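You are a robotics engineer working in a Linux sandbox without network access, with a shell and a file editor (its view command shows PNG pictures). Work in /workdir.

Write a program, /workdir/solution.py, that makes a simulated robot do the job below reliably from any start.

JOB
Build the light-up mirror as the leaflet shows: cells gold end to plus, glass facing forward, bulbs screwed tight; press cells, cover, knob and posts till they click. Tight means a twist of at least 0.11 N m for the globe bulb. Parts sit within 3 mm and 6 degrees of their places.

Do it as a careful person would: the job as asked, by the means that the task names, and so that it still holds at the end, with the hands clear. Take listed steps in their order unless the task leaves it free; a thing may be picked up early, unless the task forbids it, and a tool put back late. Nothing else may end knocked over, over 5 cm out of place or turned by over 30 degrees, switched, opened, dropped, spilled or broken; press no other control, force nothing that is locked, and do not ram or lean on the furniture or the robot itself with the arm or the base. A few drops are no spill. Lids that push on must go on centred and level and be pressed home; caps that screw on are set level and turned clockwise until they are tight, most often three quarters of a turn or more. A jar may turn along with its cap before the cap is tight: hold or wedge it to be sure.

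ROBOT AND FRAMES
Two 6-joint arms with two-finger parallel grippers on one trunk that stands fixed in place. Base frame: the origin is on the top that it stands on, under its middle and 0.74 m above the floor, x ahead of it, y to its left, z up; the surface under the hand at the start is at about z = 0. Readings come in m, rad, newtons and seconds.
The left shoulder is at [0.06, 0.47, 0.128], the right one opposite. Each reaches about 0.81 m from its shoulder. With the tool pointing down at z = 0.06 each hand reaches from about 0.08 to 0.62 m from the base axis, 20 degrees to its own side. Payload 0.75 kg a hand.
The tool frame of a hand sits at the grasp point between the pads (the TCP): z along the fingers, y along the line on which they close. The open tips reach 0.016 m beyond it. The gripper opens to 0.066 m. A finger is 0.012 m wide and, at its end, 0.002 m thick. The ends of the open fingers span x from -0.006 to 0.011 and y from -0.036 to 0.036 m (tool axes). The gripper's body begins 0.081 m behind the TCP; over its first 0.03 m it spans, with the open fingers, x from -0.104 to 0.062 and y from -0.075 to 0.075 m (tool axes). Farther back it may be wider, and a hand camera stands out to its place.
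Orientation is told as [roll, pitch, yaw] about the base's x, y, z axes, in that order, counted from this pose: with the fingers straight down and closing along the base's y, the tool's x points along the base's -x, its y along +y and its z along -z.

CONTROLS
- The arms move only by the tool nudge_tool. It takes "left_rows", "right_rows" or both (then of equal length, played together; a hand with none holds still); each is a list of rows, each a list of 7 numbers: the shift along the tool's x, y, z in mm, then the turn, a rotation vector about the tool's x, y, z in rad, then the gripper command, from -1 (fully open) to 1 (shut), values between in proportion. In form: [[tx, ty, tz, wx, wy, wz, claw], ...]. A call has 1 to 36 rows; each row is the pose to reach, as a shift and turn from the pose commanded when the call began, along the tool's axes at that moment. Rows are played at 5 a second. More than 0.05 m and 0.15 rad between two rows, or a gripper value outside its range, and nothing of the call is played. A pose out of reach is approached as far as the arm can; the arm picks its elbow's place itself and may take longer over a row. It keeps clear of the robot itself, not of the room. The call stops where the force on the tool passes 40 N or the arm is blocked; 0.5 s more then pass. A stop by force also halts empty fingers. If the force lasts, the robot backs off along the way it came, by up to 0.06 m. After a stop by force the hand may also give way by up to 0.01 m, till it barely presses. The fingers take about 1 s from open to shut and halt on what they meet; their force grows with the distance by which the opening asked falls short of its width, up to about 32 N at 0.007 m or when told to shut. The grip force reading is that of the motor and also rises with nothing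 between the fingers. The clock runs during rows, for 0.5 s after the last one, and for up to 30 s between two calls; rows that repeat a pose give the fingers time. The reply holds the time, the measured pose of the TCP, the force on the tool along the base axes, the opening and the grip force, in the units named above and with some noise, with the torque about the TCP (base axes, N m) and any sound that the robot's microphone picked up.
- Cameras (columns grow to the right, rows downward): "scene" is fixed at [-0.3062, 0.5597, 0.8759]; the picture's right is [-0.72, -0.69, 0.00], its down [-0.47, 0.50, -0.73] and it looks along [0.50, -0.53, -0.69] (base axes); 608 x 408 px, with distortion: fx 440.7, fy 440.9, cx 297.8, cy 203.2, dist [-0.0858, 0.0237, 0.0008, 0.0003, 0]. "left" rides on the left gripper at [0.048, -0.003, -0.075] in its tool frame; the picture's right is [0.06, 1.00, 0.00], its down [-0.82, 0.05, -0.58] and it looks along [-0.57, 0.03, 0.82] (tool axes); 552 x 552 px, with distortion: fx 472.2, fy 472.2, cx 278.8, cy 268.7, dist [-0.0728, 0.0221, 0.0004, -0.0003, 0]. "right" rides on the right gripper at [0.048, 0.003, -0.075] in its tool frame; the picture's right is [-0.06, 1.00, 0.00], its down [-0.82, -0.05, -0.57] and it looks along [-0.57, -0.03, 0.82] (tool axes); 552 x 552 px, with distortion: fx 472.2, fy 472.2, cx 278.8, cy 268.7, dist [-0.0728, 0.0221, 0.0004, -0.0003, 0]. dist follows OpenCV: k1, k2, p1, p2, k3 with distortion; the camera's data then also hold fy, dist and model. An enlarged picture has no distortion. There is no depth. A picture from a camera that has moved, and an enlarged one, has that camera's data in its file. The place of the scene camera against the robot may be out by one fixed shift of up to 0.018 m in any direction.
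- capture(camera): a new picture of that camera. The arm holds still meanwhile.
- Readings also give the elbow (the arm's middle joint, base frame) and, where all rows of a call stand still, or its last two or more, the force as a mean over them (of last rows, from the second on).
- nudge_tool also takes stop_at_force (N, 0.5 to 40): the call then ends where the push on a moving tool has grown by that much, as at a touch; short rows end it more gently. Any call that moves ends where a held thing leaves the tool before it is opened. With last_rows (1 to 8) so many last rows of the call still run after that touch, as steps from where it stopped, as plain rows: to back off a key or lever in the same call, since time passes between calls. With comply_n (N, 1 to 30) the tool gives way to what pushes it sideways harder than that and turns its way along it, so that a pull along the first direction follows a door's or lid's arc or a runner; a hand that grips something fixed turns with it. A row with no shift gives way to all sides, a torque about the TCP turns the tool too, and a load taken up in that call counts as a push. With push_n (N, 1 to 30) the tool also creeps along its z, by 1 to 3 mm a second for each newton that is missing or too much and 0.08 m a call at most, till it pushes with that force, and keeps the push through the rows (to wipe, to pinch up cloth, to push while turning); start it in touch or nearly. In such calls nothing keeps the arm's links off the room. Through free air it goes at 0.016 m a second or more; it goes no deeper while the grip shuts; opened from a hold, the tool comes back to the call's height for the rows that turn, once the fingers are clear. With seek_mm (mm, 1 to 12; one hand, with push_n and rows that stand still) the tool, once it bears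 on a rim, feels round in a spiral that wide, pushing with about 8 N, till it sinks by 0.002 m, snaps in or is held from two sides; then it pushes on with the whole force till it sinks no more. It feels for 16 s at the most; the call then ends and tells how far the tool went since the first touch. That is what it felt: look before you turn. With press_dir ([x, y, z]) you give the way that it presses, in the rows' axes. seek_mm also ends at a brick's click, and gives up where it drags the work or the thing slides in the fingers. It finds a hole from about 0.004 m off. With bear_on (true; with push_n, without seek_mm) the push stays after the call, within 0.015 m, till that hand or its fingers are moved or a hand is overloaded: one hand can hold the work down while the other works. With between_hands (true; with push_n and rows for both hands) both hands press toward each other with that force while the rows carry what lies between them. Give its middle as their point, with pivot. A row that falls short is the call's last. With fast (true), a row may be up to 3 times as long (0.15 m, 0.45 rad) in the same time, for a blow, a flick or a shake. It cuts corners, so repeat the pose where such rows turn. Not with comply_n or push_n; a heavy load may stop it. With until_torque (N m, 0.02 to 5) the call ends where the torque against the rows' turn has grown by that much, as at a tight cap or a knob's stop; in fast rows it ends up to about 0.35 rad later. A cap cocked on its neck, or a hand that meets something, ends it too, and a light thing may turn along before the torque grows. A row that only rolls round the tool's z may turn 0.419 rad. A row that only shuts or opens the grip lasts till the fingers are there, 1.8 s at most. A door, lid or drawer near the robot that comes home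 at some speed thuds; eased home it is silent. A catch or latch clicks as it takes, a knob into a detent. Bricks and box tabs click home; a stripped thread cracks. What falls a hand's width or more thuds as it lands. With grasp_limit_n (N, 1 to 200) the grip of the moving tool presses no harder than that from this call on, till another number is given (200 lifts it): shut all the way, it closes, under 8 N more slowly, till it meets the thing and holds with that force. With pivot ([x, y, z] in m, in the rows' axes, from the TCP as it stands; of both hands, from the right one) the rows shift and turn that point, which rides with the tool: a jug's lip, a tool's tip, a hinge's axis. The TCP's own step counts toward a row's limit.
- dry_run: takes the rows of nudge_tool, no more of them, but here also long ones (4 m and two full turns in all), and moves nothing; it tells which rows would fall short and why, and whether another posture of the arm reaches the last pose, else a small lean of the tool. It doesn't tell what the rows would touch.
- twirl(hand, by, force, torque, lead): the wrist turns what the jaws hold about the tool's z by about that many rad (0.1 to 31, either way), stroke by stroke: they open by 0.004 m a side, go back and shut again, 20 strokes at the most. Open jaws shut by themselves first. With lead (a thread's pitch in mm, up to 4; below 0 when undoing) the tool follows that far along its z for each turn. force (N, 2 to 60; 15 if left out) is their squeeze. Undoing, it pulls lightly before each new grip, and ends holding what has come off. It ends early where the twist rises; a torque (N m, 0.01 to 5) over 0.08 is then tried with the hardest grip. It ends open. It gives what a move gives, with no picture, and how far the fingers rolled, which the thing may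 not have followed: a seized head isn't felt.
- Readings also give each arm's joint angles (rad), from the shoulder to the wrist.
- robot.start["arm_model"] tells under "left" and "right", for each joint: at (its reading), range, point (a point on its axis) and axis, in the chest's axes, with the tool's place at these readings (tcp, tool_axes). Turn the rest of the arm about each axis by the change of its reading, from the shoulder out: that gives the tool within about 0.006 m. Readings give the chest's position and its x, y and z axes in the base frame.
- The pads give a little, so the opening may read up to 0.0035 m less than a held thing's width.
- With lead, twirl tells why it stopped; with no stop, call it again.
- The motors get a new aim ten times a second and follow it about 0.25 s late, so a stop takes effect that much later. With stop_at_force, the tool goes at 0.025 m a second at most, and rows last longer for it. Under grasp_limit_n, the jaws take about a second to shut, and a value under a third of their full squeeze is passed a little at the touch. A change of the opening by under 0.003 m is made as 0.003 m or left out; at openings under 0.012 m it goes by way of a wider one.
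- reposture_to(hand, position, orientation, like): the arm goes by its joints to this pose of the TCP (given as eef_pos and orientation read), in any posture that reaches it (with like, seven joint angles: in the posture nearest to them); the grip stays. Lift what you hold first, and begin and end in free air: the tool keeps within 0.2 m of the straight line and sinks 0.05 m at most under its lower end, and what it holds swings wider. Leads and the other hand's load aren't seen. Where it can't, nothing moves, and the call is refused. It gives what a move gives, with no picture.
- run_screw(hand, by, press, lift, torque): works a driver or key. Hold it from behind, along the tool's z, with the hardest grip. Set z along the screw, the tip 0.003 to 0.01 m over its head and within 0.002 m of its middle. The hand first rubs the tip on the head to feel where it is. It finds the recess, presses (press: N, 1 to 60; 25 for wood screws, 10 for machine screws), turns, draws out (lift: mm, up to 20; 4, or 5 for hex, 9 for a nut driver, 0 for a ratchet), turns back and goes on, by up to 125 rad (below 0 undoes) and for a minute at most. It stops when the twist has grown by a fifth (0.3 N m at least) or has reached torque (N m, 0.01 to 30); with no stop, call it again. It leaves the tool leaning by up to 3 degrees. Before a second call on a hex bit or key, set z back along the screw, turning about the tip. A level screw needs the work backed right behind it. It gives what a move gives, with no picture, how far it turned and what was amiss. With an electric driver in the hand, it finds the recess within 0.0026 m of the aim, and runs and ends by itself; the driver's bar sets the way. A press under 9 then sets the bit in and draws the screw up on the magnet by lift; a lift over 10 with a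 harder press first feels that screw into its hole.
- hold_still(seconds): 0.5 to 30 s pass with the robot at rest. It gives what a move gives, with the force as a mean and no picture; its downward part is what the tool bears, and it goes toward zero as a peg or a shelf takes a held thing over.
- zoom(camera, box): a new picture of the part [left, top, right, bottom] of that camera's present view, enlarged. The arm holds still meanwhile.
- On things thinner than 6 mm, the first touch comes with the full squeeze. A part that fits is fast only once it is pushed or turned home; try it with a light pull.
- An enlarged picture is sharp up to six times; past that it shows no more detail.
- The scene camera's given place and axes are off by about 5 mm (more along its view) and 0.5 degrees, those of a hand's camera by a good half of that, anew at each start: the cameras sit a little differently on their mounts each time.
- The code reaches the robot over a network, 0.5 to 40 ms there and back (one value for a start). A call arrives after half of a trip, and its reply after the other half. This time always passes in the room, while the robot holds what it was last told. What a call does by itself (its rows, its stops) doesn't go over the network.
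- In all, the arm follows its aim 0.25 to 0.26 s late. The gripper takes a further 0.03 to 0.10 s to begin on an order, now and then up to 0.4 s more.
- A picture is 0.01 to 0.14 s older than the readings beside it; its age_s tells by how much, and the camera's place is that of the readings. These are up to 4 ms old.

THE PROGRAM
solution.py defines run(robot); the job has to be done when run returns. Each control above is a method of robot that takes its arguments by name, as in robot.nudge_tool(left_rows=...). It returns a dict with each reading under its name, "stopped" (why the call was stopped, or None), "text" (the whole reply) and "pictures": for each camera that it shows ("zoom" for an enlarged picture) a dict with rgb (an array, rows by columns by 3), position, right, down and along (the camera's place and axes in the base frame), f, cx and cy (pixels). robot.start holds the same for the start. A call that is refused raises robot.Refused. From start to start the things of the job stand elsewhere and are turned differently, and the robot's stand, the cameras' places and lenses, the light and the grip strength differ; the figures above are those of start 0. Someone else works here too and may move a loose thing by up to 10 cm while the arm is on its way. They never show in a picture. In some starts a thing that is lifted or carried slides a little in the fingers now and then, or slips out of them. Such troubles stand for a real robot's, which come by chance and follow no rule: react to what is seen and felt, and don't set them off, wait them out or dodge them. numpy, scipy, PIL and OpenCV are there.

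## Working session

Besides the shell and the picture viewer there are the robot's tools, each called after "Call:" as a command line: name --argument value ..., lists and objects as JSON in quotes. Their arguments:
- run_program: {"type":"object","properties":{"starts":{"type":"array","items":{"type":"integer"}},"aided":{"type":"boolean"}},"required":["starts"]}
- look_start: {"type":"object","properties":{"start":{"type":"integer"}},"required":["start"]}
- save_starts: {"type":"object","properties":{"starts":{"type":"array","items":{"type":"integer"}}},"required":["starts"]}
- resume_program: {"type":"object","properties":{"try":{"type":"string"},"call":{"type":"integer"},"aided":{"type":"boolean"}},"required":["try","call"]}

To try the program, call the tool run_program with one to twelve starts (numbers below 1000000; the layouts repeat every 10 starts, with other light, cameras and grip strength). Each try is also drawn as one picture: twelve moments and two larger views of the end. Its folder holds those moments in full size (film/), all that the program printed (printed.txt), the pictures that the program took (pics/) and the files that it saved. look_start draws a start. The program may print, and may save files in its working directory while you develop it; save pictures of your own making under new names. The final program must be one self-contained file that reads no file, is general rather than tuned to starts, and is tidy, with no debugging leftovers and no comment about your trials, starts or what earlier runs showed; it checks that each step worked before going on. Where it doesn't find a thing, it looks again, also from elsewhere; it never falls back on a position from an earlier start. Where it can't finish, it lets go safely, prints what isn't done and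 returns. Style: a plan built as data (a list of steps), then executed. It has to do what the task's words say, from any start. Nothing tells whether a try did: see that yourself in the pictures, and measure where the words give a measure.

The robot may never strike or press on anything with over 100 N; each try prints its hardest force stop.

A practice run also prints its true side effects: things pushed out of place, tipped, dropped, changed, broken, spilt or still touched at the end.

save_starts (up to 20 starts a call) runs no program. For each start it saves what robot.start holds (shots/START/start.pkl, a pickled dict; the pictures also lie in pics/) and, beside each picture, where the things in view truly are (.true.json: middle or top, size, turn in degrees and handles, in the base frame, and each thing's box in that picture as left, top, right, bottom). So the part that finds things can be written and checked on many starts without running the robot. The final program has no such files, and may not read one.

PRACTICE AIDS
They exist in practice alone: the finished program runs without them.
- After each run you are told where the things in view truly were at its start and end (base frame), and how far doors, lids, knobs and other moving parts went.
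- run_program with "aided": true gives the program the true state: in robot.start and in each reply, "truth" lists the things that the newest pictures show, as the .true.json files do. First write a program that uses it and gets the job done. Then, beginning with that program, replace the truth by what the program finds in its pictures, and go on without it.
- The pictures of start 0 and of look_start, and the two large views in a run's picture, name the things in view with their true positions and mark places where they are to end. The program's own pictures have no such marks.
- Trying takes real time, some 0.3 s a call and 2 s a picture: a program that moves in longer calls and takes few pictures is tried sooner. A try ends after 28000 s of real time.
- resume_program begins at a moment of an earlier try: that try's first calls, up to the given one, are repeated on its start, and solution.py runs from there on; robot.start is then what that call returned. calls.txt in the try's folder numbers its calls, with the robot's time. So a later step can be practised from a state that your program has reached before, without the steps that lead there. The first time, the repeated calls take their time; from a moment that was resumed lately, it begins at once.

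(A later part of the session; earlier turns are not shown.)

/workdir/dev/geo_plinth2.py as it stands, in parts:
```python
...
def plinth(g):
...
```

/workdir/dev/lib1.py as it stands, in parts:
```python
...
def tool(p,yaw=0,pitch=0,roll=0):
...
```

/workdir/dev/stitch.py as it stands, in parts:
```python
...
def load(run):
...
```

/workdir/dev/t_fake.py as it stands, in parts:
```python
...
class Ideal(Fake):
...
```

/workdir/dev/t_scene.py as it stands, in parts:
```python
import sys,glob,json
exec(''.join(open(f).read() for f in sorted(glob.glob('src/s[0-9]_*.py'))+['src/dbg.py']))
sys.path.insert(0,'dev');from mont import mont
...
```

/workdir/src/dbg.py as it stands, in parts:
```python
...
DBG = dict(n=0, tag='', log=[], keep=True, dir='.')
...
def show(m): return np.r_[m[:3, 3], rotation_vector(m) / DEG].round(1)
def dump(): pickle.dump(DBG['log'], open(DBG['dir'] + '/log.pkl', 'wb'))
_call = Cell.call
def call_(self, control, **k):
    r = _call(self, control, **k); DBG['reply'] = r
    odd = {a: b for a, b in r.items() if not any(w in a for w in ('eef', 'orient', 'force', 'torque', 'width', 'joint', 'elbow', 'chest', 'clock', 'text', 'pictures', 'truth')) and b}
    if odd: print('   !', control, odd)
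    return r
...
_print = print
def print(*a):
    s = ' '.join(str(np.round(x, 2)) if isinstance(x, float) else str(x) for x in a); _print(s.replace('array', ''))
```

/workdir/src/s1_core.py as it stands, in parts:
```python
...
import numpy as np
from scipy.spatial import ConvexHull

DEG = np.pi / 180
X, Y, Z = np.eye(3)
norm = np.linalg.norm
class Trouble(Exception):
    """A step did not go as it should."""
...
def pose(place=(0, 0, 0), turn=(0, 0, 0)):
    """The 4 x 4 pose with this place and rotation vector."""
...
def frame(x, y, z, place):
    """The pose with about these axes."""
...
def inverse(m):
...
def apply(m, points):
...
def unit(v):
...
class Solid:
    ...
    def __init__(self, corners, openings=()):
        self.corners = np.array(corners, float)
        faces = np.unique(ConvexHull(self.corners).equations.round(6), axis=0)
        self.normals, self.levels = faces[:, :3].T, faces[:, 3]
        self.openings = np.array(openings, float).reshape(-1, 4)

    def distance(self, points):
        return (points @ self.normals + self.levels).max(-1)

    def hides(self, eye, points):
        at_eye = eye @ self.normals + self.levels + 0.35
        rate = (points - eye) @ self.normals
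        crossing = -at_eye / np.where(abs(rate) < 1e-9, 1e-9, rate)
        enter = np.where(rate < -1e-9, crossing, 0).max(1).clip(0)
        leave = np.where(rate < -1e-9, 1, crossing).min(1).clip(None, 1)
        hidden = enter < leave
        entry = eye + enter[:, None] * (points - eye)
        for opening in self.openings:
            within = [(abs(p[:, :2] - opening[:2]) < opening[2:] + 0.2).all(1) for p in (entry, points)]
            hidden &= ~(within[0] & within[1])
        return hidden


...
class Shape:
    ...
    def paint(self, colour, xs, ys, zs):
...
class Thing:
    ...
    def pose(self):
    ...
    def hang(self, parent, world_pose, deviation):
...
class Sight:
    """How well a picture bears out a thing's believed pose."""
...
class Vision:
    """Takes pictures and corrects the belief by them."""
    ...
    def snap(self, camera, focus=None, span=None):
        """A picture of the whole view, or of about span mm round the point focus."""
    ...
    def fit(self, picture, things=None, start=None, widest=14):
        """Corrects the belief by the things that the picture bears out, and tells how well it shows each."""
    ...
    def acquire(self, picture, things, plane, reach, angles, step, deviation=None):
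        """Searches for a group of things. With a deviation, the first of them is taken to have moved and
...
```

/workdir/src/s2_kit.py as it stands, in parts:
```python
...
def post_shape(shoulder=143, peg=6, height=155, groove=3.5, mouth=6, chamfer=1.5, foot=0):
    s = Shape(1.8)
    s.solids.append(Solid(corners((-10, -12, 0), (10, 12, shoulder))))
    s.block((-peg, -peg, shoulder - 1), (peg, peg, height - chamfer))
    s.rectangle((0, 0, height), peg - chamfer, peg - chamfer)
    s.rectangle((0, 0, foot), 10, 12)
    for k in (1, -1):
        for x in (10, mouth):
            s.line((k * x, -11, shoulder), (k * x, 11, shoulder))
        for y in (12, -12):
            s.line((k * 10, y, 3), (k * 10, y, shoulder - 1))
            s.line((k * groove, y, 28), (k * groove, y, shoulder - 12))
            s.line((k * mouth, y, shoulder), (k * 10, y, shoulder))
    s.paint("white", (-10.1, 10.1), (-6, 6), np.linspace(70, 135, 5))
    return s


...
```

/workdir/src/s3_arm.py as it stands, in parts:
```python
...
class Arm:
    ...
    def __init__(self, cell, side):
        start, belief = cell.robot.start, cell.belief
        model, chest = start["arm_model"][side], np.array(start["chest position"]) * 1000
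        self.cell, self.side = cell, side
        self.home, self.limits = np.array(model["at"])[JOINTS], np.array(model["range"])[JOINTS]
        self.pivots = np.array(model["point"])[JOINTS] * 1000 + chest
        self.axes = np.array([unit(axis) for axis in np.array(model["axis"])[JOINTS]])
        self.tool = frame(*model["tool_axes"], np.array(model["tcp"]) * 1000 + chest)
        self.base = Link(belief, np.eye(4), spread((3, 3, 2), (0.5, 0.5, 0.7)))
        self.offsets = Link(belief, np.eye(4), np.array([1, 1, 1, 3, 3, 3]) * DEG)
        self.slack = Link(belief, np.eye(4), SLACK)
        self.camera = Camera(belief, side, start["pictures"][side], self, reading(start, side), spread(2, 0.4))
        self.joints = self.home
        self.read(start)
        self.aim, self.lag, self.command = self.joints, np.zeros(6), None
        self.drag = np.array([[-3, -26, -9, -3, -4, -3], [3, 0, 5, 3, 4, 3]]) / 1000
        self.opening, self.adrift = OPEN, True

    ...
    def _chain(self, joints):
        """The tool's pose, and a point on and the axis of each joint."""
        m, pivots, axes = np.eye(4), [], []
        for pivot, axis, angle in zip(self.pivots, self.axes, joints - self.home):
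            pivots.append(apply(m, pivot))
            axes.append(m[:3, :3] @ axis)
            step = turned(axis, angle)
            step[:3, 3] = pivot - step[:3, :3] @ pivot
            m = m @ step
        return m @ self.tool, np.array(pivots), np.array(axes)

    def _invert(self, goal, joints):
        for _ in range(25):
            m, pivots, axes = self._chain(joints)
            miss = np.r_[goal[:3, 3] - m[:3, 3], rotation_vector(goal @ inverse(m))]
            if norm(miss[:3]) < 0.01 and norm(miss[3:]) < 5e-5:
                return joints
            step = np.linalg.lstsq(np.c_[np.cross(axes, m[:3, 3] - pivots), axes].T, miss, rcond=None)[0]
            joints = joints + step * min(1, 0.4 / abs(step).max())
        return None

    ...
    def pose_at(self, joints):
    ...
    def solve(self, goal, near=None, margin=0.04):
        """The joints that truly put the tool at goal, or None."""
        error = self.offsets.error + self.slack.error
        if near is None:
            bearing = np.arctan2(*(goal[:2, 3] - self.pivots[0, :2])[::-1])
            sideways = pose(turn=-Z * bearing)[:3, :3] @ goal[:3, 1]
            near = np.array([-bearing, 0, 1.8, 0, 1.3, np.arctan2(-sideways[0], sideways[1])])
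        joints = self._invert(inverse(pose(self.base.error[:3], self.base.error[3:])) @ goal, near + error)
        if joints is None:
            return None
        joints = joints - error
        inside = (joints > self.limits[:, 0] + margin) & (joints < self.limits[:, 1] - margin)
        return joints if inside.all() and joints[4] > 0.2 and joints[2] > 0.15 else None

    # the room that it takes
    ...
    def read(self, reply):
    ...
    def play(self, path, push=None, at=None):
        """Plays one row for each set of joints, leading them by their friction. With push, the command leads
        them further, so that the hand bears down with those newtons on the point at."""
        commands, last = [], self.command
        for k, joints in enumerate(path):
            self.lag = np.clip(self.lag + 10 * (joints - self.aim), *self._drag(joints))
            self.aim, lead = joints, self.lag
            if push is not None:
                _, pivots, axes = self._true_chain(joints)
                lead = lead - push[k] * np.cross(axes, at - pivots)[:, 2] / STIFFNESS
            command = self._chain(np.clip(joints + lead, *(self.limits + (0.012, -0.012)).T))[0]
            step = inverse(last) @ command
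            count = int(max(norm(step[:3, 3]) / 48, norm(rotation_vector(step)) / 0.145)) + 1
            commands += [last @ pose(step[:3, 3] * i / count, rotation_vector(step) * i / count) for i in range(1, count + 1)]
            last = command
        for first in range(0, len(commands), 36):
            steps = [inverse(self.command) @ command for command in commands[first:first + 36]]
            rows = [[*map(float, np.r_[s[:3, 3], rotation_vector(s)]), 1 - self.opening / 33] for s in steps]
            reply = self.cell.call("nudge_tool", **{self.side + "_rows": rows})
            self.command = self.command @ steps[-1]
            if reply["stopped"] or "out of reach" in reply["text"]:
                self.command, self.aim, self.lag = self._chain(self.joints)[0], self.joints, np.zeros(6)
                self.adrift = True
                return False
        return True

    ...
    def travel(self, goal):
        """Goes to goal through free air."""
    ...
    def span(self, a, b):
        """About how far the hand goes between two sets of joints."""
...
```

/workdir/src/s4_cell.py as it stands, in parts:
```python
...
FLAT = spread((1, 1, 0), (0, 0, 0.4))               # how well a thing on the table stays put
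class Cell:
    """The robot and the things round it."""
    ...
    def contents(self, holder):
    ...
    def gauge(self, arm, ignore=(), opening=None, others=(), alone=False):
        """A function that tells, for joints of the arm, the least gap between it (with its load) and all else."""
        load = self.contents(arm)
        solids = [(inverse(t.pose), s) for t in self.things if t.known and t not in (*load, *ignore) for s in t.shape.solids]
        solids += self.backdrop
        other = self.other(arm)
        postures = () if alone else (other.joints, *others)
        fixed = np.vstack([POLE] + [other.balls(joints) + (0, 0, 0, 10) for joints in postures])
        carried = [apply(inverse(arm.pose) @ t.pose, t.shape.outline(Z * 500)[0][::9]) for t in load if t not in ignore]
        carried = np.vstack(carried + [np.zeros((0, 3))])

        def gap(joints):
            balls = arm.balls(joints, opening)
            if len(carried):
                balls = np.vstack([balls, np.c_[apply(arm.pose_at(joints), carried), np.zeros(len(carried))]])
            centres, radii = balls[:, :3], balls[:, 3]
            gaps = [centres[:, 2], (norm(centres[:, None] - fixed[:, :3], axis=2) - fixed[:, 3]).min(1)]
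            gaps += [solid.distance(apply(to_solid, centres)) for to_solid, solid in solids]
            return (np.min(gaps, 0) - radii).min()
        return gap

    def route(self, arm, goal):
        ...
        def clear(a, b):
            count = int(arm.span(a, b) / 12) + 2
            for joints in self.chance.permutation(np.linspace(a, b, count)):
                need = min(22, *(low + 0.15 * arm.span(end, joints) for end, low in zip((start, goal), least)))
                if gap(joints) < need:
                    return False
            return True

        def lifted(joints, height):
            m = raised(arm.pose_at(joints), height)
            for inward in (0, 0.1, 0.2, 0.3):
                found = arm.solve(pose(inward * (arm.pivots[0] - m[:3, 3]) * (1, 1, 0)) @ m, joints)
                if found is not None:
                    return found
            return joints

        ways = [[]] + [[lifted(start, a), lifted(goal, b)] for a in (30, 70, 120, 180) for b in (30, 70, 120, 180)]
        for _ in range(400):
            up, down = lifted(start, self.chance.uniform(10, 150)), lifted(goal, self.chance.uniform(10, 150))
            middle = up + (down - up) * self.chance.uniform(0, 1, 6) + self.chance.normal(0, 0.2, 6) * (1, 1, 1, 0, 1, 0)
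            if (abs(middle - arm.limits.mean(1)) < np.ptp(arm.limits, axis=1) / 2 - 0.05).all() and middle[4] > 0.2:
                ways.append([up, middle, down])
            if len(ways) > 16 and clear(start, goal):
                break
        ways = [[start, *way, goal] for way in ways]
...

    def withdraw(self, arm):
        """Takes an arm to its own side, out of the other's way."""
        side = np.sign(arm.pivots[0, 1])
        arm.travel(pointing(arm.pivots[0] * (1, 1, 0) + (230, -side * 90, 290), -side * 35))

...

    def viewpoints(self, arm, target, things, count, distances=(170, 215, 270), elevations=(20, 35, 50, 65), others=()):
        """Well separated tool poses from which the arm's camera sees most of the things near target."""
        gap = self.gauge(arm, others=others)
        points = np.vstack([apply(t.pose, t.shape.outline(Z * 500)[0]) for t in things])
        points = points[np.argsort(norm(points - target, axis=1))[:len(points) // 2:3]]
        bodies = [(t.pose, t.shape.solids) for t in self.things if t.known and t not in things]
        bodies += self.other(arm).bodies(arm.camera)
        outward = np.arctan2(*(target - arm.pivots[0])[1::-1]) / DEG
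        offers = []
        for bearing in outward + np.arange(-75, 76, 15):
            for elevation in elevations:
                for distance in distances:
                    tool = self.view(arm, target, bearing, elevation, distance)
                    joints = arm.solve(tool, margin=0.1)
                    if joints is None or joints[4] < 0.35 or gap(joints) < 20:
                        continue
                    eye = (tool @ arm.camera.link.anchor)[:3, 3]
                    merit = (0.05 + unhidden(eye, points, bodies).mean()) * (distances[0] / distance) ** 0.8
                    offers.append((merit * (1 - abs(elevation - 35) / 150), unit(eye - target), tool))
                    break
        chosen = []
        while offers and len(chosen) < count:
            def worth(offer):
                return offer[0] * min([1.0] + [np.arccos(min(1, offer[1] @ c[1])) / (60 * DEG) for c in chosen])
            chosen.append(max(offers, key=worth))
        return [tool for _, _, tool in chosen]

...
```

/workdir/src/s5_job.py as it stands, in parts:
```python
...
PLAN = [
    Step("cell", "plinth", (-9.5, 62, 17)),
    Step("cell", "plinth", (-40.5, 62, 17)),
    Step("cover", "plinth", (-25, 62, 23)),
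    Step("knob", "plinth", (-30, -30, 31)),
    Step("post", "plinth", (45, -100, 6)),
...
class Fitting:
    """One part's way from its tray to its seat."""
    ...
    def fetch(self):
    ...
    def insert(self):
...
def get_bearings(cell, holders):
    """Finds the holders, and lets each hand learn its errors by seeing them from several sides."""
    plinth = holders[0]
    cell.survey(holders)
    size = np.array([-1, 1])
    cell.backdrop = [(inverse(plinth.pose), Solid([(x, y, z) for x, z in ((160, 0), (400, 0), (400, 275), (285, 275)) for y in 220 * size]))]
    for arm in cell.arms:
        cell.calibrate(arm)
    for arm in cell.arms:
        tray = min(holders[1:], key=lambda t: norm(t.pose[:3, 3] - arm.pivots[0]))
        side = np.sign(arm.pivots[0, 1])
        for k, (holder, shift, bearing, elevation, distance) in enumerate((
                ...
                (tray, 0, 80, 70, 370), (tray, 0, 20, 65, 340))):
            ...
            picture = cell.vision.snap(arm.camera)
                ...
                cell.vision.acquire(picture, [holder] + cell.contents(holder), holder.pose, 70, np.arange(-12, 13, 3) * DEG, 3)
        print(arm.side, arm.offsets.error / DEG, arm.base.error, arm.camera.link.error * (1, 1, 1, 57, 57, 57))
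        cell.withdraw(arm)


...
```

Call:
run_program --starts '[0,2]'

```text
start 0: the program crashed; ended at 68 s after 30 calls; force stops 0; side effects: none; picture: runs/010_start0/film.png
truly, at the start (base frame, m): mirror panel middle [0.176, 0.325, 0.066], turned -6.0 degrees; bulb rail middle [0.163, 0.202, 0.04], turned -6.0 degrees; round magnifier middle [0.17, 0.264, 0.055], turned -6.0 degrees; blue cell middle [0.153, -0.197, 0.031], turned -90.0 degrees; blue cell middle [0.153, -0.283, 0.031], turned -90.0 degrees; battery cover middle [0.079, -0.205, 0.033], turned -90.0 degrees; dimmer knob middle [0.079, -0.295, 0.031], turned -90.0 degrees; grooved post middle [0.085, 0.272, 0.084], turned -96.0 degrees; grooved post middle [0.254, 0.255, 0.084], turned -96.0 degrees; globe bulb middle [0.212, -0.2, 0.035], turned -90.0 degrees; globe bulb middle [0.212, -0.28, 0.035], turned -90.0 degrees; globe bulb middle [0.272, -0.2, 0.035], turned -90.0 degrees; globe bulb middle [0.272, -0.28, 0.035], turned -90.0 degrees; frame holder middle [0.17, 0.264, 0.012], turned -96.0 degrees; bulb holder middle [0.167, -0.24, 0.014], turned -90.0 degrees
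truly, at the end (base frame, m): mirror panel middle [0.176, 0.325, 0.066], turned -6.0 degrees; bulb rail middle [0.163, 0.202, 0.04], turned -6.0 degrees; round magnifier middle [0.17, 0.264, 0.055], turned -6.0 degrees; blue cell middle [0.153, -0.197, 0.031], turned -90.0 degrees; blue cell middle [0.153, -0.283, 0.031], turned -90.0 degrees; battery cover middle [0.079, -0.205, 0.033], turned -90.0 degrees; dimmer knob middle [0.079, -0.295, 0.031], turned -90.0 degrees; grooved post middle [0.085, 0.272, 0.084], turned -96.0 degrees; grooved post middle [0.254, 0.255, 0.084], turned -96.0 degrees; globe bulb middle [0.212, -0.2, 0.035], turned -90.0 degrees; globe bulb middle [0.272, -0.2, 0.035], turned -90.0 degrees; globe bulb middle [0.272, -0.28, 0.035], turned -90.0 degrees; mirror plinth middle [0.176, 0.0, 0.021], turned -90.0 degrees; bulb holder middle [0.167, -0.24, 0.014], turned -90.0 degrees; frame holder middle [0.17, 0.264, 0.012], turned -96.0 degrees; mirror leaflet middle [0.434, 0.016, 0.133], turned -93.0 degrees
  #1 s acquire plinth True 4s plinth:1087/1.00/0.98
  #2 s acquire bulb tray True 9s bulb t:552/0.73/0.80 cell:100/0.97/0.75 cell:96/0.96/0.67 cover:311/0.59/0.84 knob:33/0.88/0.98! bulb:49/0.70/0.68 bulb:47/0.66/0.91 bulb:47/0.76/0.93 bulb:46/0.42/1.00
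  #3 s acquire frame tray True 6s frame :543/1.00/1.00 post:332/0.90/0.77 post:332/0.78/0.78 mirror:343/0.82/1.00 rail:684/0.80/0.81 magnif:146/0.91/0.94
  #4 l  finger:898/1.00/1.00
  #5 l  finger:1002/1.00/1.00
  #6 r  finger:917/1.00/1.00
  #7 r  finger:985/1.00/1.00
  #8 l acquire plinth True 1s plinth:2636/0.79/0.90
  #9 l  plinth:2760/0.77/1.00 bulb t:287/1.00/1.00 frame :328/1.00/1.00 bulb:135/0.73/0.65 bulb:51/0.71/1.00 bulb:124/0.74/0.99 bulb:119/0.75/1.00 rail:58/1.00/1.00
  #10 l  plinth:2647/0.79/0.98 bulb t:740/0.92/0.97 cell:190/0.91/0.59 cell:145/0.90/0.48 cover:612/0.80/1.00 knob:62/1.00/0.97 bulb:114/0.87/0.78 bulb:88/0.86/1.00 bulb:117/0.76/0.72 bulb:99/0.81/1.00
  #11 l  plinth:3102/0.78/0.84 bulb t:600/0.93/1.00 frame :138/1.00/1.00 cell:282/0.72/0.72 cover:277/0.87/1.00 bulb:69/0.63/1.00
  #12 l  plinth:1319/0.88/0.97 frame :729/0.77/1.00 post:667/0.93/0.27! post:514/0.91/0.00! mirror:691/0.98/1.00 rail:1245/0.75/0.90 magnif:298/0.68/1.00
  #13 l  plinth:327/0.91/1.00 frame :945/1.00/0.98 post:832/0.79/0.59 post:647/0.88/0.19! mirror:764/0.89/1.00 rail:1558/0.75/0.84 magnif:248/0.81/0.90
left [ 0.12  0.06 -0.22  2.   -0.97 -2.25] [-1.05 -1.02  0.37 -0.   -0.    0.01] [ 0.52  0.79  1.71  0.24  0.18 -0.02]
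  #14 r acquire plinth True 1s plinth:2345/0.96/0.92
  #15 r  plinth:2422/0.91/1.00 bulb t:446/0.90/1.00 frame :322/0.86/0.98 cell:170/0.88/0.82 post:362/1.00/1.00 rail:515/0.76/0.98
Traceback (most recent call last):
  File "solution.py", line 1367, in run
    get_bearings(cell, holders)
    ~~~~~~~~~~~~^^^^^^^^^^^^^^^
  File "solution.py", line 1355, in get_bearings
    arm.travel(cell.view(arm, apply(holder.pose, (0, side * shift, 30)), -side * bearing, elevation, distance))
    ~~~~~~~~~~^^^^^^^^^^^^^^^^^^^^^^^^^^^^^^^^^^^^^^^^^^^^^^^^^^^^^^^^^^^^^^^^^^^^^^^^^^^^^^^^^^^^^^^^^^^^^^^^^
  File "solution.py", line 941, in travel
    raise Trouble(f"the {self.side} arm cannot reach")
<run_path>.Trouble: the right arm cannot reach

start 2: the program crashed; ended at 62 s after 28 calls; force stops 0; side effects: none; picture: runs/010_start2/film.png
truly, at the start (base frame, m): mirror panel middle [0.184, 0.314, 0.066], turned -6.0 degrees; bulb rail middle [0.171, 0.19, 0.04], turned -6.0 degrees; round magnifier middle [0.178, 0.252, 0.055], turned -6.0 degrees; blue cell middle [0.166, -0.229, 0.031], turned -90.0 degrees; blue cell middle [0.165, -0.315, 0.031], turned -90.0 degrees; battery cover middle [0.091, -0.237, 0.033], turned -90.0 degrees; dimmer knob middle [0.091, -0.327, 0.031], turned -90.0 degrees; grooved post middle [0.093, 0.261, 0.084], turned -96.0 degrees; grooved post middle [0.262, 0.243, 0.084], turned -96.0 degrees; globe bulb middle [0.224, -0.233, 0.035], turned -90.0 degrees; globe bulb middle [0.224, -0.313, 0.035], turned -90.0 degrees; globe bulb middle [0.284, -0.233, 0.035], turned -90.0 degrees; globe bulb middle [0.284, -0.313, 0.035], turned -90.0 degrees; bulb holder middle [0.179, -0.272, 0.014], turned -90.0 degrees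; frame holder middle [0.178, 0.252, 0.012], turned -96.0 degrees
truly, at the end (base frame, m): mirror panel middle [0.184, 0.314, 0.066], turned -6.0 degrees; bulb rail middle [0.171, 0.19, 0.04], turned -6.0 degrees; round magnifier middle [0.178, 0.252, 0.055], turned -6.0 degrees; blue cell middle [0.166, -0.229, 0.031], turned -90.0 degrees; blue cell middle [0.165, -0.315, 0.031], turned -90.0 degrees; battery cover middle [0.091, -0.237, 0.033], turned -90.0 degrees; dimmer knob middle [0.091, -0.327, 0.031], turned -90.0 degrees; grooved post middle [0.093, 0.261, 0.084], turned -96.0 degrees; grooved post middle [0.262, 0.243, 0.084], turned -96.0 degrees; globe bulb middle [0.224, -0.233, 0.035], turned -90.0 degrees; globe bulb middle [0.224, -0.313, 0.035], turned -90.0 degrees; globe bulb middle [0.284, -0.233, 0.035], turned -90.0 degrees; globe bulb middle [0.284, -0.313, 0.035], turned -90.0 degrees; mirror plinth middle [0.176, 0.0, 0.021], turned -90.0 degrees; bulb holder middle [0.179, -0.272, 0.014], turned -90.0 degrees; frame holder middle [0.178, 0.252, 0.012], turned -96.0 degrees
  #1 s acquire plinth True 4s plinth:1081/1.00/1.00
  #2 s acquire bulb tray True 7s bulb t:729/0.89/0.87 cell:127/0.91/0.82 cell:134/0.94/0.82 cover:421/0.98/1.00 knob:41/1.00/0.97 bulb:56/0.78/0.86 bulb:59/0.79/0.95 bulb:56/0.74/0.95 bulb:58/0.68/1.00
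  #3 s acquire frame tray True 6s frame :453/0.88/0.68 post:302/0.80/1.00 post:312/0.71/0.82 mirror:303/0.64/1.00 rail:712/0.71/0.83 magnif:211/0.83/0.88
  #4 l  finger:918/1.00/1.00
  #5 l  finger:918/1.00/1.00
  #6 r  finger:852/1.00/1.00
  #7 r  finger:1000/1.00/1.00
  #8 l acquire plinth True 1s plinth:2423/0.92/0.97
  #9 l  plinth:2796/0.81/1.00 bulb t:369/0.99/1.00 frame :376/1.00/1.00 bulb:120/0.70/0.63 bulb:117/0.70/1.00 bulb:112/0.62/1.00 rail:273/0.98/1.00
  #10 l  plinth:2548/0.83/1.00 bulb t:856/0.99/0.99 cell:177/0.88/0.56 cell:136/0.92/0.46 cover:561/0.81/1.00 knob:58/0.97/0.84 bulb:107/0.80/0.74 bulb:79/0.86/1.00 bulb:110/0.74/0.67 bulb:94/0.81/1.00
  #11 l  plinth:3017/0.80/0.94 bulb t:861/0.33/1.00! frame :231/0.98/1.00 cell:174/0.87/0.63 cover:242/0.77/1.00 rail:45/1.00/1.00
  #12 l  plinth:1452/0.91/0.99 frame :728/0.91/1.00 post:635/0.93/0.22! post:391/0.95/0.00! mirror:682/0.90/1.00 rail:1234/0.83/0.94 magnif:290/0.77/1.00
  #13 l  plinth:336/0.95/1.00 frame :931/1.00/0.99 post:800/0.83/0.47 post:626/0.92/0.13! mirror:746/0.94/1.00 rail:1502/0.81/0.91 magnif:240/0.83/0.97
left [-0.16 -0.07  0.14 -0.05  1.69  1.36] [ 0.06  0.35  0.12 -0.    0.    0.  ] [ 0.99  3.73 -3.4  -0.05  0.19 -0.09]
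  #14 r acquire plinth True 1s plinth:2267/0.92/0.89
Traceback (most recent call last):
  File "solution.py", line 1367, in run
    get_bearings(cell, holders)
    ~~~~~~~~~~~~^^^^^^^^^^^^^^^
  File "solution.py", line 1355, in get_bearings
    arm.travel(cell.view(arm, apply(holder.pose, (0, side * shift, 30)), -side * bearing, elevation, distance))
    ~~~~~~~~~~^^^^^^^^^^^^^^^^^^^^^^^^^^^^^^^^^^^^^^^^^^^^^^^^^^^^^^^^^^^^^^^^^^^^^^^^^^^^^^^^^^^^^^^^^^^^^^^^^
  File "solution.py", line 941, in travel
    raise Trouble(f"the {self.side} arm cannot reach")
<run_path>.Trouble: the right arm cannot reach
```

```bash
cd /workdir; wc -l src/*; python - <<'E'
s=open('src/s2_kit.py').read()
s=s.replace("""    s.paint("white", (-10.1, 10.1), (-6, 6), np.linspace(70, 135, 5))\n""","")
open('src/s2_kit.py','w').write(s)
s=open('src/s4_cell.py').read()
s=s.replace("elevations=(20, 35, 50, 65), others=()):","elevations=(20, 35, 50, 65),\n                   margin=20, others=()):").replace("gap(joints) < 20:","gap(joints) < margin:")
s=s.replace("offers.append((merit * (1 - abs(elevation - 35) / 150), unit(eye - target), tool))","offers.append((merit * (1 - abs(elevation - elevations[1]) / 150), unit(eye - target), tool))")
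open('src/s4_cell.py','w').write(s)
s=open('src/s5_job.py').read()
a=s.index("        side = np.sign(arm.pivots[0, 1])\n        for k, (holder");b=s.index("        print(arm.side, arm.offsets")
s=s[:a]+'''        for holder, count, distances in ((plinth, 1, (330, 290)), (plinth, 3, (230, 280)), (tray, 2, (310, 360))):
            target = apply(holder.pose, Z * 30)
            for view in cell.viewpoints(arm, target, [holder], count, distances, (45, 60, 75), 45):
                arm.travel(view)
                picture = cell.vision.snap(arm.camera)
                if count == 1 or not cell.vision.fit(picture)[holder].good:
                    cell.vision.acquire(picture, [holder] + cell.contents(holder), holder.pose, 70, np.arange(-12, 13, 3) * DEG, 3)
'''+s[b:]
s=s.replace("""    try:
        get_bearings(cell, holders)
        print([show(h.pose) for h in holders])
        waiting = list(cell.things)
        for k, step in enumerate(PLAN):
            if k not in only(robot):
                continue
            DBG['tag'] = f"{k}{step.part}"
            print("==", k, step.part, DBG['reply']['clock'])
            part = next(t for t in waiting if t.name == step.part)
            waiting.remove(part)
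            job = Fitting(cell, step, part, next(t for t in cell.things if t.name == step.host))
            job.fetch()
            job.insert()
    finally:
        dump()
""","""    get_bearings(cell, holders)
    print([show(h.pose) for h in holders])
    waiting = list(cell.things)
    for k, step in enumerate(PLAN):
        if k not in only(robot):
            continue
        DBG['tag'] = f"{k}{step.part}"
        print("==", k, step.part, DBG['reply']['clock'])
        part = next(t for t in waiting if t.name == step.part)
        waiting.remove(part)
        job = Fitting(cell, step, part, next(t for t in cell.things if t.name == step.host))
        job.fetch()
        job.insert()
""")
open('src/s5_job.py','w').write(s)
s=open('src/dbg.py').read()
s=s.replace("_print(s.replace('array', ''))","TXT.append(s.replace('array', ''))\n    if DBG.get('echo'): _print(TXT[-1])")
s=s.replace("def dump(): pickle.dump(DBG['log'], open(DBG['dir'] + '/log.pkl', 'wb'))","TXT = []\ndef dump():\n    pickle.dump(DBG['log'], open(DBG['dir'] + '/log.pkl', 'wb')); open(DBG['dir'] + '/dbg.txt', 'w').write('\\n'.join(TXT) + '\\n')")
s+='''_run = run
def run(robot):
    import traceback
    t = time.time()
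    try: _run(robot)
    except Exception as e: TXT.append(traceback.format_exc()); _print('EXC', DBG['tag'], repr(e))
    _print('real', int(time.time() - t), 'pics', DBG['n']); dump()
'''
open('src/dbg.py','w').write(s)
E
cat >> dev/t_fake.py <<'E'
def only(robot): return range(13)
Vision.snap=lambda s,*a,**k:None
Vision.fit=lambda s,*a,**k:defaultdict(lambda:Sight(100,1,1))
def acq(s,p,things,*a,**k):
    if not things[0].known:
        t=json.load(open(f'shots/{N}/pics/000_scene.true.json'));t=t if isinstance(t,list) else t['things'];nm={'bulb tray':'bulb holder','frame tray':'frame holder'}.get(things[0].name)
        x=[x for x in t if x['name']==nm]
        things[0].hang(None,pose((x[0]['centre'][0]*1000,x[0]['centre'][1]*1000,0),Z*(x[0]['yaw']+90)*DEG) if x else pose((176,0,0)),FLAT)
    for t in things: t.known=True
    return True
Vision.acquire=acq
_ci=Cell.__init__
def ci(s,robot):
    _ci(s,robot);robot.cell=s
    for a in s.arms: s.belief.mean[a.offsets.at]=np.random.default_rng(N+len(a.side)).normal(0,1,6)*np.array([1,1,1,3,3,3])*DEG*ERR
Cell.__init__=ci
_fi=Fitting.__init__
def fi(s,cell,*a): _fi(s,cell,*a);cell.robot.hold=s.kind.width/1000
Fitting.__init__=fi
DBG['dir']='/tmp';ERR=float(sys.argv[1])
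for N in map(int,sys.argv[2:]):
    TXT.clear();r=Ideal(N);r.hold=0;run(r);_print(N,r.state['clock'],[' '.join(l.split()[1:3]) for l in TXT if l.startswith('grasp')])
E
python -c "
import json;print(str(json.load(open('/workdir/shots/1/pics/000_scene.true.json')))[:200])"; export OMP_NUM_THREADS=1 OPENBLAS_NUM_THREADS=1; python dev/t_fake.py 0 0; tail -12 /tmp/dbg.txt
```

```text
   46 src/dbg.py
    2 src/only.py
  579 src/s1_core.py
  141 src/s2_kit.py
  240 src/s3_arm.py
  157 src/s4_cell.py
  264 src/s5_job.py
 1429 total
{'time_s': 0.0, 'things': [{'name': 'mirror panel', 'centre': [0.161, 0.341, 0.066], 'size': [0.184, 0.006, 0.119], 'yaw': 13.0, 'tilt': 0, 'foot_top_z': [0.006, 0.125], 'box': [93, 282, 184, 359]}, {
EXC 2cover Trouble('no grasp is within reach')
real 32 pics 0
0 183.9 ['right 0', 'right 20']
   ! nudge_tool {'arm_model': {'left': {'at': [-0.00244, -0.06615, 0.0, 1.73154, -0.00192, 1.49069, -0.00262], 'range': [[-3.05433, 3.05433], [-1.81514, 1.22173], [0.0, 0.0], [0.03491, 3.10669], [-3.05433, 3.05433], [-1.8326, 2.19911], [-3.05433, 3.05433]], 'point': [[0.06, 0.47, -0.048], [0.06, 0.47, 0.0], [0.06, 0.47, 0.0], [0.0996, 0.4701, 0.3033], [0.2987, 0.4706, 0.2844], [0.3983, 0.4708, 0.275], [0.3967, 0.471, 0.1702]], 'axis': [[0.0, 0.0, -1.0], [-0.0025, 1.0, 0.0], [0.0, 0.0, 0.0], [-0.0025, 1.0, 0.0], [-0.9955, -0.0025, 0.0945], [-0.0023, 1.0, 0.0019], [0.0145, -0.0019, 0.9999]], 'slides': [False, False, False, False, False, False, False], 'tcp': [0.3954, 0.4712, 0.0752], 'tool_axes': [[-0.9999, -0.0004, 0.0137], [-0.0004, 1.0, 0.0019], [-0.0137, 0.0019, -0.9999]]}, 'right': {'at': [0.12252, -0.31852, 0.0, 1.50727, -0.00017, 1.96629, 0.12113], 'range': [[-3.05433, 3.05433], [-1.81514, 1.22173], [0.0, 0.0], [0.03491, 3.10669], [-3.05433, 3.05433], [-1.8326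, 2.19911], [-3.05433, 3.05433]], 'point': [[0.06, -0.47, -0.048], [0.06, -0.47, 0.0], [0.06, -0.47, 0.0], [0.0229, -0.4746, 0.3036], [0.2071, -0.4519, 0.3781], [0.2992, -0.4405, 0.4154], [0.2978, -0.4407, 0.3107]], 'axis': [[0.0, 0.0, 1.0], [-0.1222, 0.9925, 0.0], [0.0, 0.0, 0.0], [-0.1222, 0.9925, 0.0], [0.921, 0.1134, 0.3727], [-0.1221, 0.9925, -0.0002], [-0.0134, -0.0018, -0.9999]], 'slides': [False, False, False, False, False, False, False], 'tcp': [0.2966, -0.4409, 0.2157], 'tool_axes': [[-0.9999, -0.0005, 0.0126], [-0.0005, 1.0, -0.0018], [-0.0126, -0.0018, -0.9999]]}}}
left [[-0.   -0.03 -0.01]
 [-0.   -0.03 -0.01]] 0.0
   ! nudge_tool {'arm_model': {'left': {'at': [-0.00244, -0.06615, 0.0, 1.73154, -0.00192, 1.49069, -0.00262], 'range': [[-3.05433, 3.05433], [-1.81514, 1.22173], [0.0, 0.0], [0.03491, 3.10669], [-3.05433, 3.05433], [-1.8326, 2.19911], [-3.05433, 3.05433]], 'point': [[0.06, 0.47, -0.048], [0.06, 0.47, 0.0], [0.06, 0.47, 0.0], [0.0996, 0.4701, 0.3033], [0.2987, 0.4706, 0.2844], [0.3983, 0.4708, 0.275], [0.3967, 0.471, 0.1702]], 'axis': [[0.0, 0.0, -1.0], [-0.0025, 1.0, 0.0], [0.0, 0.0, 0.0], [-0.0025, 1.0, 0.0], [-0.9955, -0.0025, 0.0945], [-0.0023, 1.0, 0.0019], [0.0145, -0.0019, 0.9999]], 'slides': [False, False, False, False, False, False, False], 'tcp': [0.3954, 0.4712, 0.0752], 'tool_axes': [[-0.9999, -0.0004, 0.0137], [-0.0004, 1.0, 0.0019], [-0.0137, 0.0019, -0.9999]]}, 'right': {'at': [0.12252, -0.31852, 0.0, 1.50727, -0.00017, 1.96629, 0.12113], 'range': [[-3.05433, 3.05433], [-1.81514, 1.22173], [0.0, 0.0], [0.03491, 3.10669], [-3.05433, 3.05433], [-1.8326, 2.19911], [-3.05433, 3.05433]], 'point': [[0.06, -0.47, -0.048], [0.06, -0.47, 0.0], [0.06, -0.47, 0.0], [0.0229, -0.4746, 0.3036], [0.2071, -0.4519, 0.3781], [0.2992, -0.4405, 0.4154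], [0.2978, -0.4407, 0.3107]], 'axis': [[0.0, 0.0, 1.0], [-0.1222, 0.9925, 0.0], [0.0, 0.0, 0.0], [-0.1222, 0.9925, 0.0], [0.921, 0.1134, 0.3727], [-0.1221, 0.9925, -0.0002], [-0.0134, -0.0018, -0.9999]], 'slides': [False, False, False, False, False, False, False], 'tcp': [0.2966, -0.4409, 0.2157], 'tool_axes': [[-0.9999, -0.0005, 0.0126], [-0.0005, 1.0, -0.0018], [-0.0126, -0.0018, -0.9999]]}}}
== 2 cover 183.9
Traceback (most recent call last):
  File "<string>", line 1431, in run
  File "<string>", line 1376, in run
  File "<string>", line 1241, in fetch
  File "<string>", line 1237, in choose_grasp
Trouble: no grasp is within reach
```

```bash
cd /workdir; python - <<'E'
s=open('src/s3_arm.py').read()
s=s.replace("""            near = np.array([-bearing, 0, 1.8, 0, 1.3, np.arctan2(-sideways[0], sideways[1])])
""","""            roll = np.arctan2(-sideways[0], sideways[1]) * -(self.axes[5] @ self.tool[:3, 2])
            near = np.array([bearing * self.axes[0, 2], 0, 1.8, 0, 1.3, roll])
""")
open('src/s3_arm.py','w').write(s)
s=open('src/dbg.py').read()
s=s.replace("'pictures', 'truth')","'pictures', 'truth', 'arm_model', 'allow')")
open('src/dbg.py','w').write(s)
E
export OMP_NUM_THREADS=1 OPENBLAS_NUM_THREADS=1; python dev/t_fake.py 0 0; grep -a grasp /tmp/dbg.txt | grep -v at; tail -8 /tmp/dbg.txt | cut -c1-200
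```

```text
EXC 2cover Trouble('it would not go in')
real 53 pics 0
0 245.1 ['right 0', 'right 0', 'right 0']
grasp right 0 [   0.     2.5   11.   127.3 -127.3    0. ] [-9.5 62.  17.   0.   0.   0. ]
grasp right 0 [   0.     2.5   11.   127.3 -127.3    0. ] [-40.5  62.   17.    0.    0.    0. ]
grasp right 0 [   0.     2.5   27.   127.3 -127.3    0. ] [-25.  62.  23.   0.   0.   0.]
hover [ 2.22  9.13 -2.65  2.22  9.13 -2.65] 0.01
hover [ 2.48 10.93 -8.07  2.49 10.93 -8.07] 0.01
Traceback (most recent call last):
  File "<string>", line 1432, in run
  File "<string>", line 1378, in run
  File "<string>", line 1314, in insert
Trouble: it would not go in
```

```bash
cd /workdir; export OMP_NUM_THREADS=1 OPENBLAS_NUM_THREADS=1; grep -a -A22 '== 2' /tmp/dbg.txt | cut -c1-200; python -m cProfile -s cumtime dev/t_fake.py 0 0 | head -40 | cut -c1-150
```

```text
== 2 cover 185.4
grasp right 0 [   0.     2.5   27.   127.3 -127.3    0. ] [-25.  62.  23.   0.   0.   0.]
fetch miss [-0.13 -0.51  0.19]
at grasp [ 0.5  0.1  0.1 -0.   0.  -0. ]
width 12.0 [ 0.5  0.1  0.1 -0.   0.  -0. ]
held 12.0 [-0.1 -0.5 -0.1 -0.   0.   0. ]
held 12.0 [-0.1 -0.5 -0.1 -0.   0.   0. ]
held 12.0 [-0.1 -0.5 -0.1 -0.   0.   0. ]
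hover [1.79 7.17 9.81 1.79 7.17 9.81] 0.0
hover [1.9  7.61 8.45 1.89 7.61 8.45] 0.0
hover [1.95 7.77 7.93 1.94 7.77 7.93] 0.0
hover [2.01 7.96 7.23 2.   7.96 7.24] 0.01
hover [2.09 8.28 5.64 2.08 8.28 5.64] 0.01
hover [2.12 8.47 2.31 2.12 8.47 2.31] 0.01
hover [ 2.22  9.13 -2.65  2.22  9.13 -2.65] 0.01
hover [ 2.48 10.93 -8.07  2.49 10.93 -8.07] 0.01
Traceback (most recent call last):
  File "<string>", line 1432, in run
  File "<string>", line 1378, in run
  File "<string>", line 1314, in insert
Trouble: it would not go in

EXC 2cover Trouble('it would not go in')
real 66 pics 0
0 245.1 ['right 0', 'right 0', 'right 0']
         29594133 function calls (29576904 primitive calls) in 67.296 seconds

   Ordered by: cumulative time

   ncalls  tottime  percall  cumtime  percall filename:lineno(function)
    383/1    0.044    0.000   67.298   67.298 {built-in method builtins.exec}
        1    0.000    0.000   67.298   67.298 t_fake.py:1(<module>)
        1    0.000    0.000   66.620   66.620 <string>:1429(run)
        1    0.000    0.000   66.619   66.619 <string>:1363(run)
       28    0.004    0.000   62.447    2.230 <string>:937(travel)
       28    0.304    0.011   61.891    2.210 <string>:1021(route)
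        3    0.001    0.000   57.996   19.332 <string>:1286(insert)
     4819    0.459    0.000   35.099    0.007 <string>:1027(clear)
   149603    9.005    0.000   29.967    0.000 <string>:771(_chain)
    21586    2.210    0.000   24.714    0.001 <string>:1011(gap)
     8134    0.158    0.000   22.840    0.003 <string>:1035(lifted)
    10996    0.283    0.000   22.082    0.002 <string>:810(solve)
    11277    1.135    0.000   21.586    0.002 <string>:782(_invert)
   898640    1.453    0.000   15.941    0.000 <string>:33(turned)
   970287    3.908    0.000   15.602    0.000 <string>:25(pose)
    62205    0.718    0.000   13.765    0.000 <string>:952(span)
      916    0.005    0.000   10.823    0.012 {built-in method builtins.all}
        4    0.000    0.000   10.244    2.561 <string>:1057(withdraw)
    62697    0.085    0.000    9.429    0.000 <string>:1030(<genexpr>)
  1023005    9.025    0.000    9.025    0.000 {Rodrigues}
    21629    0.678    0.000    8.773    0.000 <string>:827(balls)
    35684    0.368    0.000    8.048    0.000 <string>:792(_true_chain)
        1    0.001    0.001    7.230    7.230 <string>:1342(get_bearings)
   544675    3.382    0.000    6.614    0.000 <string>:93(distance)
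  1513844    6.047    0.000    6.496    0.000 <string>:56(apply)
   757817    5.414    0.000    5.414    0.000 {method 'reduce' of 'numpy.ufunc' objects}
  1189057    2.777    0.000    3.923    0.000 _twodim_base_impl.py:176(eye)
   590218    0.350    0.000    3.563    0.000 {method 'max' of 'numpy.ndarray' objects}
   117374    0.099    0.000    3.411    0.000 {built-in method builtins.sorted}
   210806    1.159    0.000    3.391    0.000 _linalg.py:2623(norm)
        9    0.013    0.001    3.389    0.377 <string>:1070(viewpoints)
     4017    0.009    0.000    3.312    0.001 <string>:1052(<lambda>)
```

```bash
cd /workdir; python - <<'E'
s=open('src/s3_arm.py').read()
s=s.replace("""            self.command = self.command @ steps[-1]
""","""            self.command = commands[first + len(steps) - 1]
""")
a=s.index("        m, pivots, axes = np.eye(4), [], []");b=s.index("    def _invert")
s=s[:a]+'''        angles = (joints - self.home)[:, None, None]
        steps = np.eye(4) + np.sin(angles) * self.twists + (1 - np.cos(angles)) * self.twists @ self.twists
        for k in range(1, 6):
            steps[k] = steps[k - 1] @ steps[k]
        pivots = (steps[:, :3, :3] @ self.pivots[:, :, None])[..., 0] + steps[:, :3, 3]
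        return steps[5] @ self.tool, pivots, (steps[:, :3, :3] @ self.axes[:, :, None])[..., 0]

'''+s[b:]
s=s.replace("""        self.tool = frame(""","""        self.twists = np.array([np.r_[np.c_[np.cross(np.eye(3), axis), np.cross(pivot, axis)], np.zeros((1, 4))]
                                for pivot, axis in zip(self.pivots, self.axes)])
        self.tool = frame(""")
s=s.replace("""            last = command
""","""            commands[-1] = last = command
""")
open('src/s3_arm.py','w').write(s)
s=open('src/s4_cell.py').read()
s=s.replace("""        solids = [(inverse(t.pose), s) for t in self.things if t.known and t not in (*load, *ignore) for s in t.shape.solids]
        solids += self.backdrop
""","""        solids = [(t.pose, s) for t in self.things if t.known and t not in (*load, *ignore) for s in t.shape.solids]
        faces = [solid.faces @ inverse(place) for place, solid in solids + self.backdrop] + [np.array([[0, 0, 1, 0]])]
        firsts, faces = np.cumsum([0] + [len(f) for f in faces[:-1]]), np.vstack(faces)
""").replace("""            gaps = [centres[:, 2], (norm(centres[:, None] - fixed[:, :3], axis=2) - fixed[:, 3]).min(1)]
            gaps += [solid.distance(apply(to_solid, centres)) for to_solid, solid in solids]
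            return (np.min(gaps, 0) - radii).min()
""","""            to_solids = np.maximum.reduceat(centres @ faces[:, :3].T + faces[:, 3], firsts, axis=1).min(1)
            to_balls = (cdist(centres, fixed[:, :3]) - fixed[:, 3]).min(1)
            return (np.minimum(to_solids, to_balls) - radii).min()
""")
a=s.index("        ways = [[]] +");b=s.index("    def withdraw")
s=s[:a]+'''        if clear(start, goal):
            return [goal]
        ups, downs = ([lifted(end, height) for height in (15, 45, 90, 140, 200)] for end in (start, goal))
        ups, downs = [up for up in ups if clear(start, up)] + [start], [down for down in downs if clear(down, goal)] + [goal]
        ways = [[up, down] for up in ups for down in downs]
        for scatter in (0.1, 0.2, 0.3, 0.4, 0.5):
            for way in sorted(ways, key=lambda w: sum(map(arm.span, [start, *w], [*w, goal]))):
                if all(map(clear, way, way[1:])):
                    return [*way, goal]
            ways = []
            for _ in range(80):
                up, down = self.chance.choice(ups), self.chance.choice(downs)
                between = up + (down - up) * self.chance.uniform(0, 1, 6) + self.chance.normal(0, scatter, 6) * (1, 1, 1, 0, 1, 0)
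                ways += [[up, between, down]] if arm.allows(between, 0.05) else []
        raise Trouble(f"the {arm.side} arm has no free way")

'''+s[b:]
s=s.replace("""            for joints in self.chance.permutation(np.linspace(a, b, count)):
                need = min(22, *(low + 0.15 * arm.span(end, joints) for end, low in zip((start, goal), least)))
                if gap(joints) < need:
                    return False
            return True
""","""            for joints in self.chance.permutation(np.linspace(a, b, count)):
                room = gap(joints)
                if room < 22 and all(room < low + 0.15 * arm.span(end, joints) for end, low in zip((start, goal), least)):
                    return False
            return True
""")
open('src/s4_cell.py','w').write(s)
s=open('src/s3_arm.py').read()
s=s.replace("""        if joints is None:
            return None
        joints = joints - error
        inside = (joints > self.limits[:, 0] + margin) & (joints < self.limits[:, 1] - margin)
        return joints if inside.all() and joints[4] > 0.2 and joints[2] > 0.15 else None
""","""        return joints - error if joints is not None and self.allows(joints - error, margin) else None

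    def allows(self, joints, margin):
        \"\"\"Whether the joints are within their ranges, with wrist and elbow bent.\"\"\"
        inside = (joints > self.limits[:, 0] + margin) & (joints < self.limits[:, 1] - margin)
        return inside.all() and joints[4] > 0.2 and joints[2] > 0.15
""")
open('src/s3_arm.py','w').write(s)
s=open('src/s1_core.py').read()
s=s.replace("""        faces = np.unique(ConvexHull(self.corners).equations.round(6), axis=0)
        self.normals, self.levels = faces[:, :3].T, faces[:, 3]
""","""        self.faces = np.unique(ConvexHull(self.corners).equations.round(6), axis=0)
""").replace("""    def distance(self, points):
        return (points @ self.normals + self.levels).max(-1)

""","").replace("eye @ self.normals + self.levels + 0.35","self.faces[:, :3] @ eye + self.faces[:, 3] + 0.35").replace("(points - eye) @ self.normals","(points - eye) @ self.faces[:, :3].T")
s=s.replace("import ConvexHull\n","import ConvexHull\nfrom scipy.spatial.distance import cdist\n")
open('src/s1_core.py','w').write(s)
s=open('src/s5_job.py').read()
s=s.replace("[(inverse(plinth.pose), Solid","[(plinth.pose, Solid")
open('src/s5_job.py','w').write(s)
E
export OMP_NUM_THREADS=1 OPENBLAS_NUM_THREADS=1; python dev/t_fake.py 0 0; tail -8 /tmp/dbg.txt | cut -c1-200
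```

```text
EXC 4post Trouble('the left arm has no free way')
real 7 pics 0
0 317.1 ['right 0', 'right 0', 'right 0', 'right 0', 'left 20']
Traceback (most recent call last):
  File "<string>", line 1433, in run
  File "<string>", line 1379, in run
  File "<string>", line 1290, in insert
  File "<string>", line 943, in travel
  File "<string>", line 1056, in route
Trouble: the left arm has no free way
<string>:190: RuntimeWarning: divide by zero encountered in scalar divide
<string>:66: RuntimeWarning: invalid value encountered in divide
```

```bash
cd /workdir; sed -i 's/outline(Z \* 500)/outline(AFAR)/g' src/s4_cell.py; sed -i 's/^FLAT = /AFAR = np.array([-300.0, 200, 500])                 # any eye from which to take points of an outline\nFLAT = /' src/s4_cell.py
export OMP_NUM_THREADS=1 OPENBLAS_NUM_THREADS=1; sed 's/^DBG\[.dir.\]=.*/DBG["dir"]="\/tmp";ERR=0\n_r=Cell.route\ndef rr(s,arm,goal):\n    try: return _r(s,arm,goal)\n    except Trouble:\n        g=s.gauge(arm);_print(arm.aim,goal,[(round(g(j)),arm.pose_at(j)[:3,3].round()) for j in np.linspace(arm.aim,goal,10)]);raise\nCell.route=rr/' dev/t_fake.py > /tmp/a.py; python /tmp/a.py 0 0
```

```text
[ 1.74  0.24  1.47 -0.65  1.44  1.64] [ 1.   -0.25  2.06  0.42  0.79 -0.72] [(21, array([105., -26., 202.])), (3, array([121., -38., 193.])), (-1, array([135., -50., 185.])), (-1, array([146., -62., 181.])), (-4, array([156., -72., 179.])), (0, array([165., -82., 180.])), (4, array([176., -91., 183.])), (9, array([187., -99., 188.])), (14, array([ 201., -108.,  194.])), (23, array([ 216., -119.,  202.]))]
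EXC 6mirror Trouble('the right arm has no free way')
real 10 pics 0
0 448.0 ['right 0', 'right 0', 'right 0', 'right 0', 'left 20', 'left 0', 'left 18']
```

```bash
cd /workdir; python - <<'E'
s=open('src/s4_cell.py').read()
a=s.index("        def lifted(joints, height):");b=s.index("        ways = [[up, down] for up")
s=s[:a]+'''        def exits(end):
            """Joints, above and nearer to the shoulder, that can be reached straight from end."""
            m = arm.pose_at(end)
            inward = (arm.pivots[0] - m[:3, 3]) * (1, 1, 0)
            shifts = [Z * up + inward * share for up in (15, 45, 90, 140, 200) for share in (0, 0.12, 0.3)]
            found = [arm.solve(pose(shift) @ m, end) for shift in shifts]
            return [end] + [joints for joints in found if joints is not None and clear(end, joints)]

        if clear(start, goal):
            return [goal]
        ups, downs = exits(start), exits(goal)
'''+s[b:]
open('src/s4_cell.py','w').write(s)
E
export OMP_NUM_THREADS=1 OPENBLAS_NUM_THREADS=1; python dev/t_fake.py 0 0 5; tail -8 /tmp/dbg.txt | cut -c1-200
```

```text
EXC 8bulb Trouble('the right arm has no free way')
real 15 pics 0
0 534.3 ['right 0', 'right 0', 'right 0', 'right 0', 'left 20', 'left 0', 'left 18', 'left 0', 'right 28']
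EXC 4post Trouble('the right arm has no free way')
real 6 pics 0
5 326.0 ['right 0', 'right 0', 'right 0', 'right 0', 'left 20']
Traceback (most recent call last):
  File "<string>", line 1433, in run
  File "<string>", line 1379, in run
  File "<string>", line 1297, in insert
  File "<string>", line 943, in travel
  File "<string>", line 1056, in route
Trouble: the right arm has no free way
```

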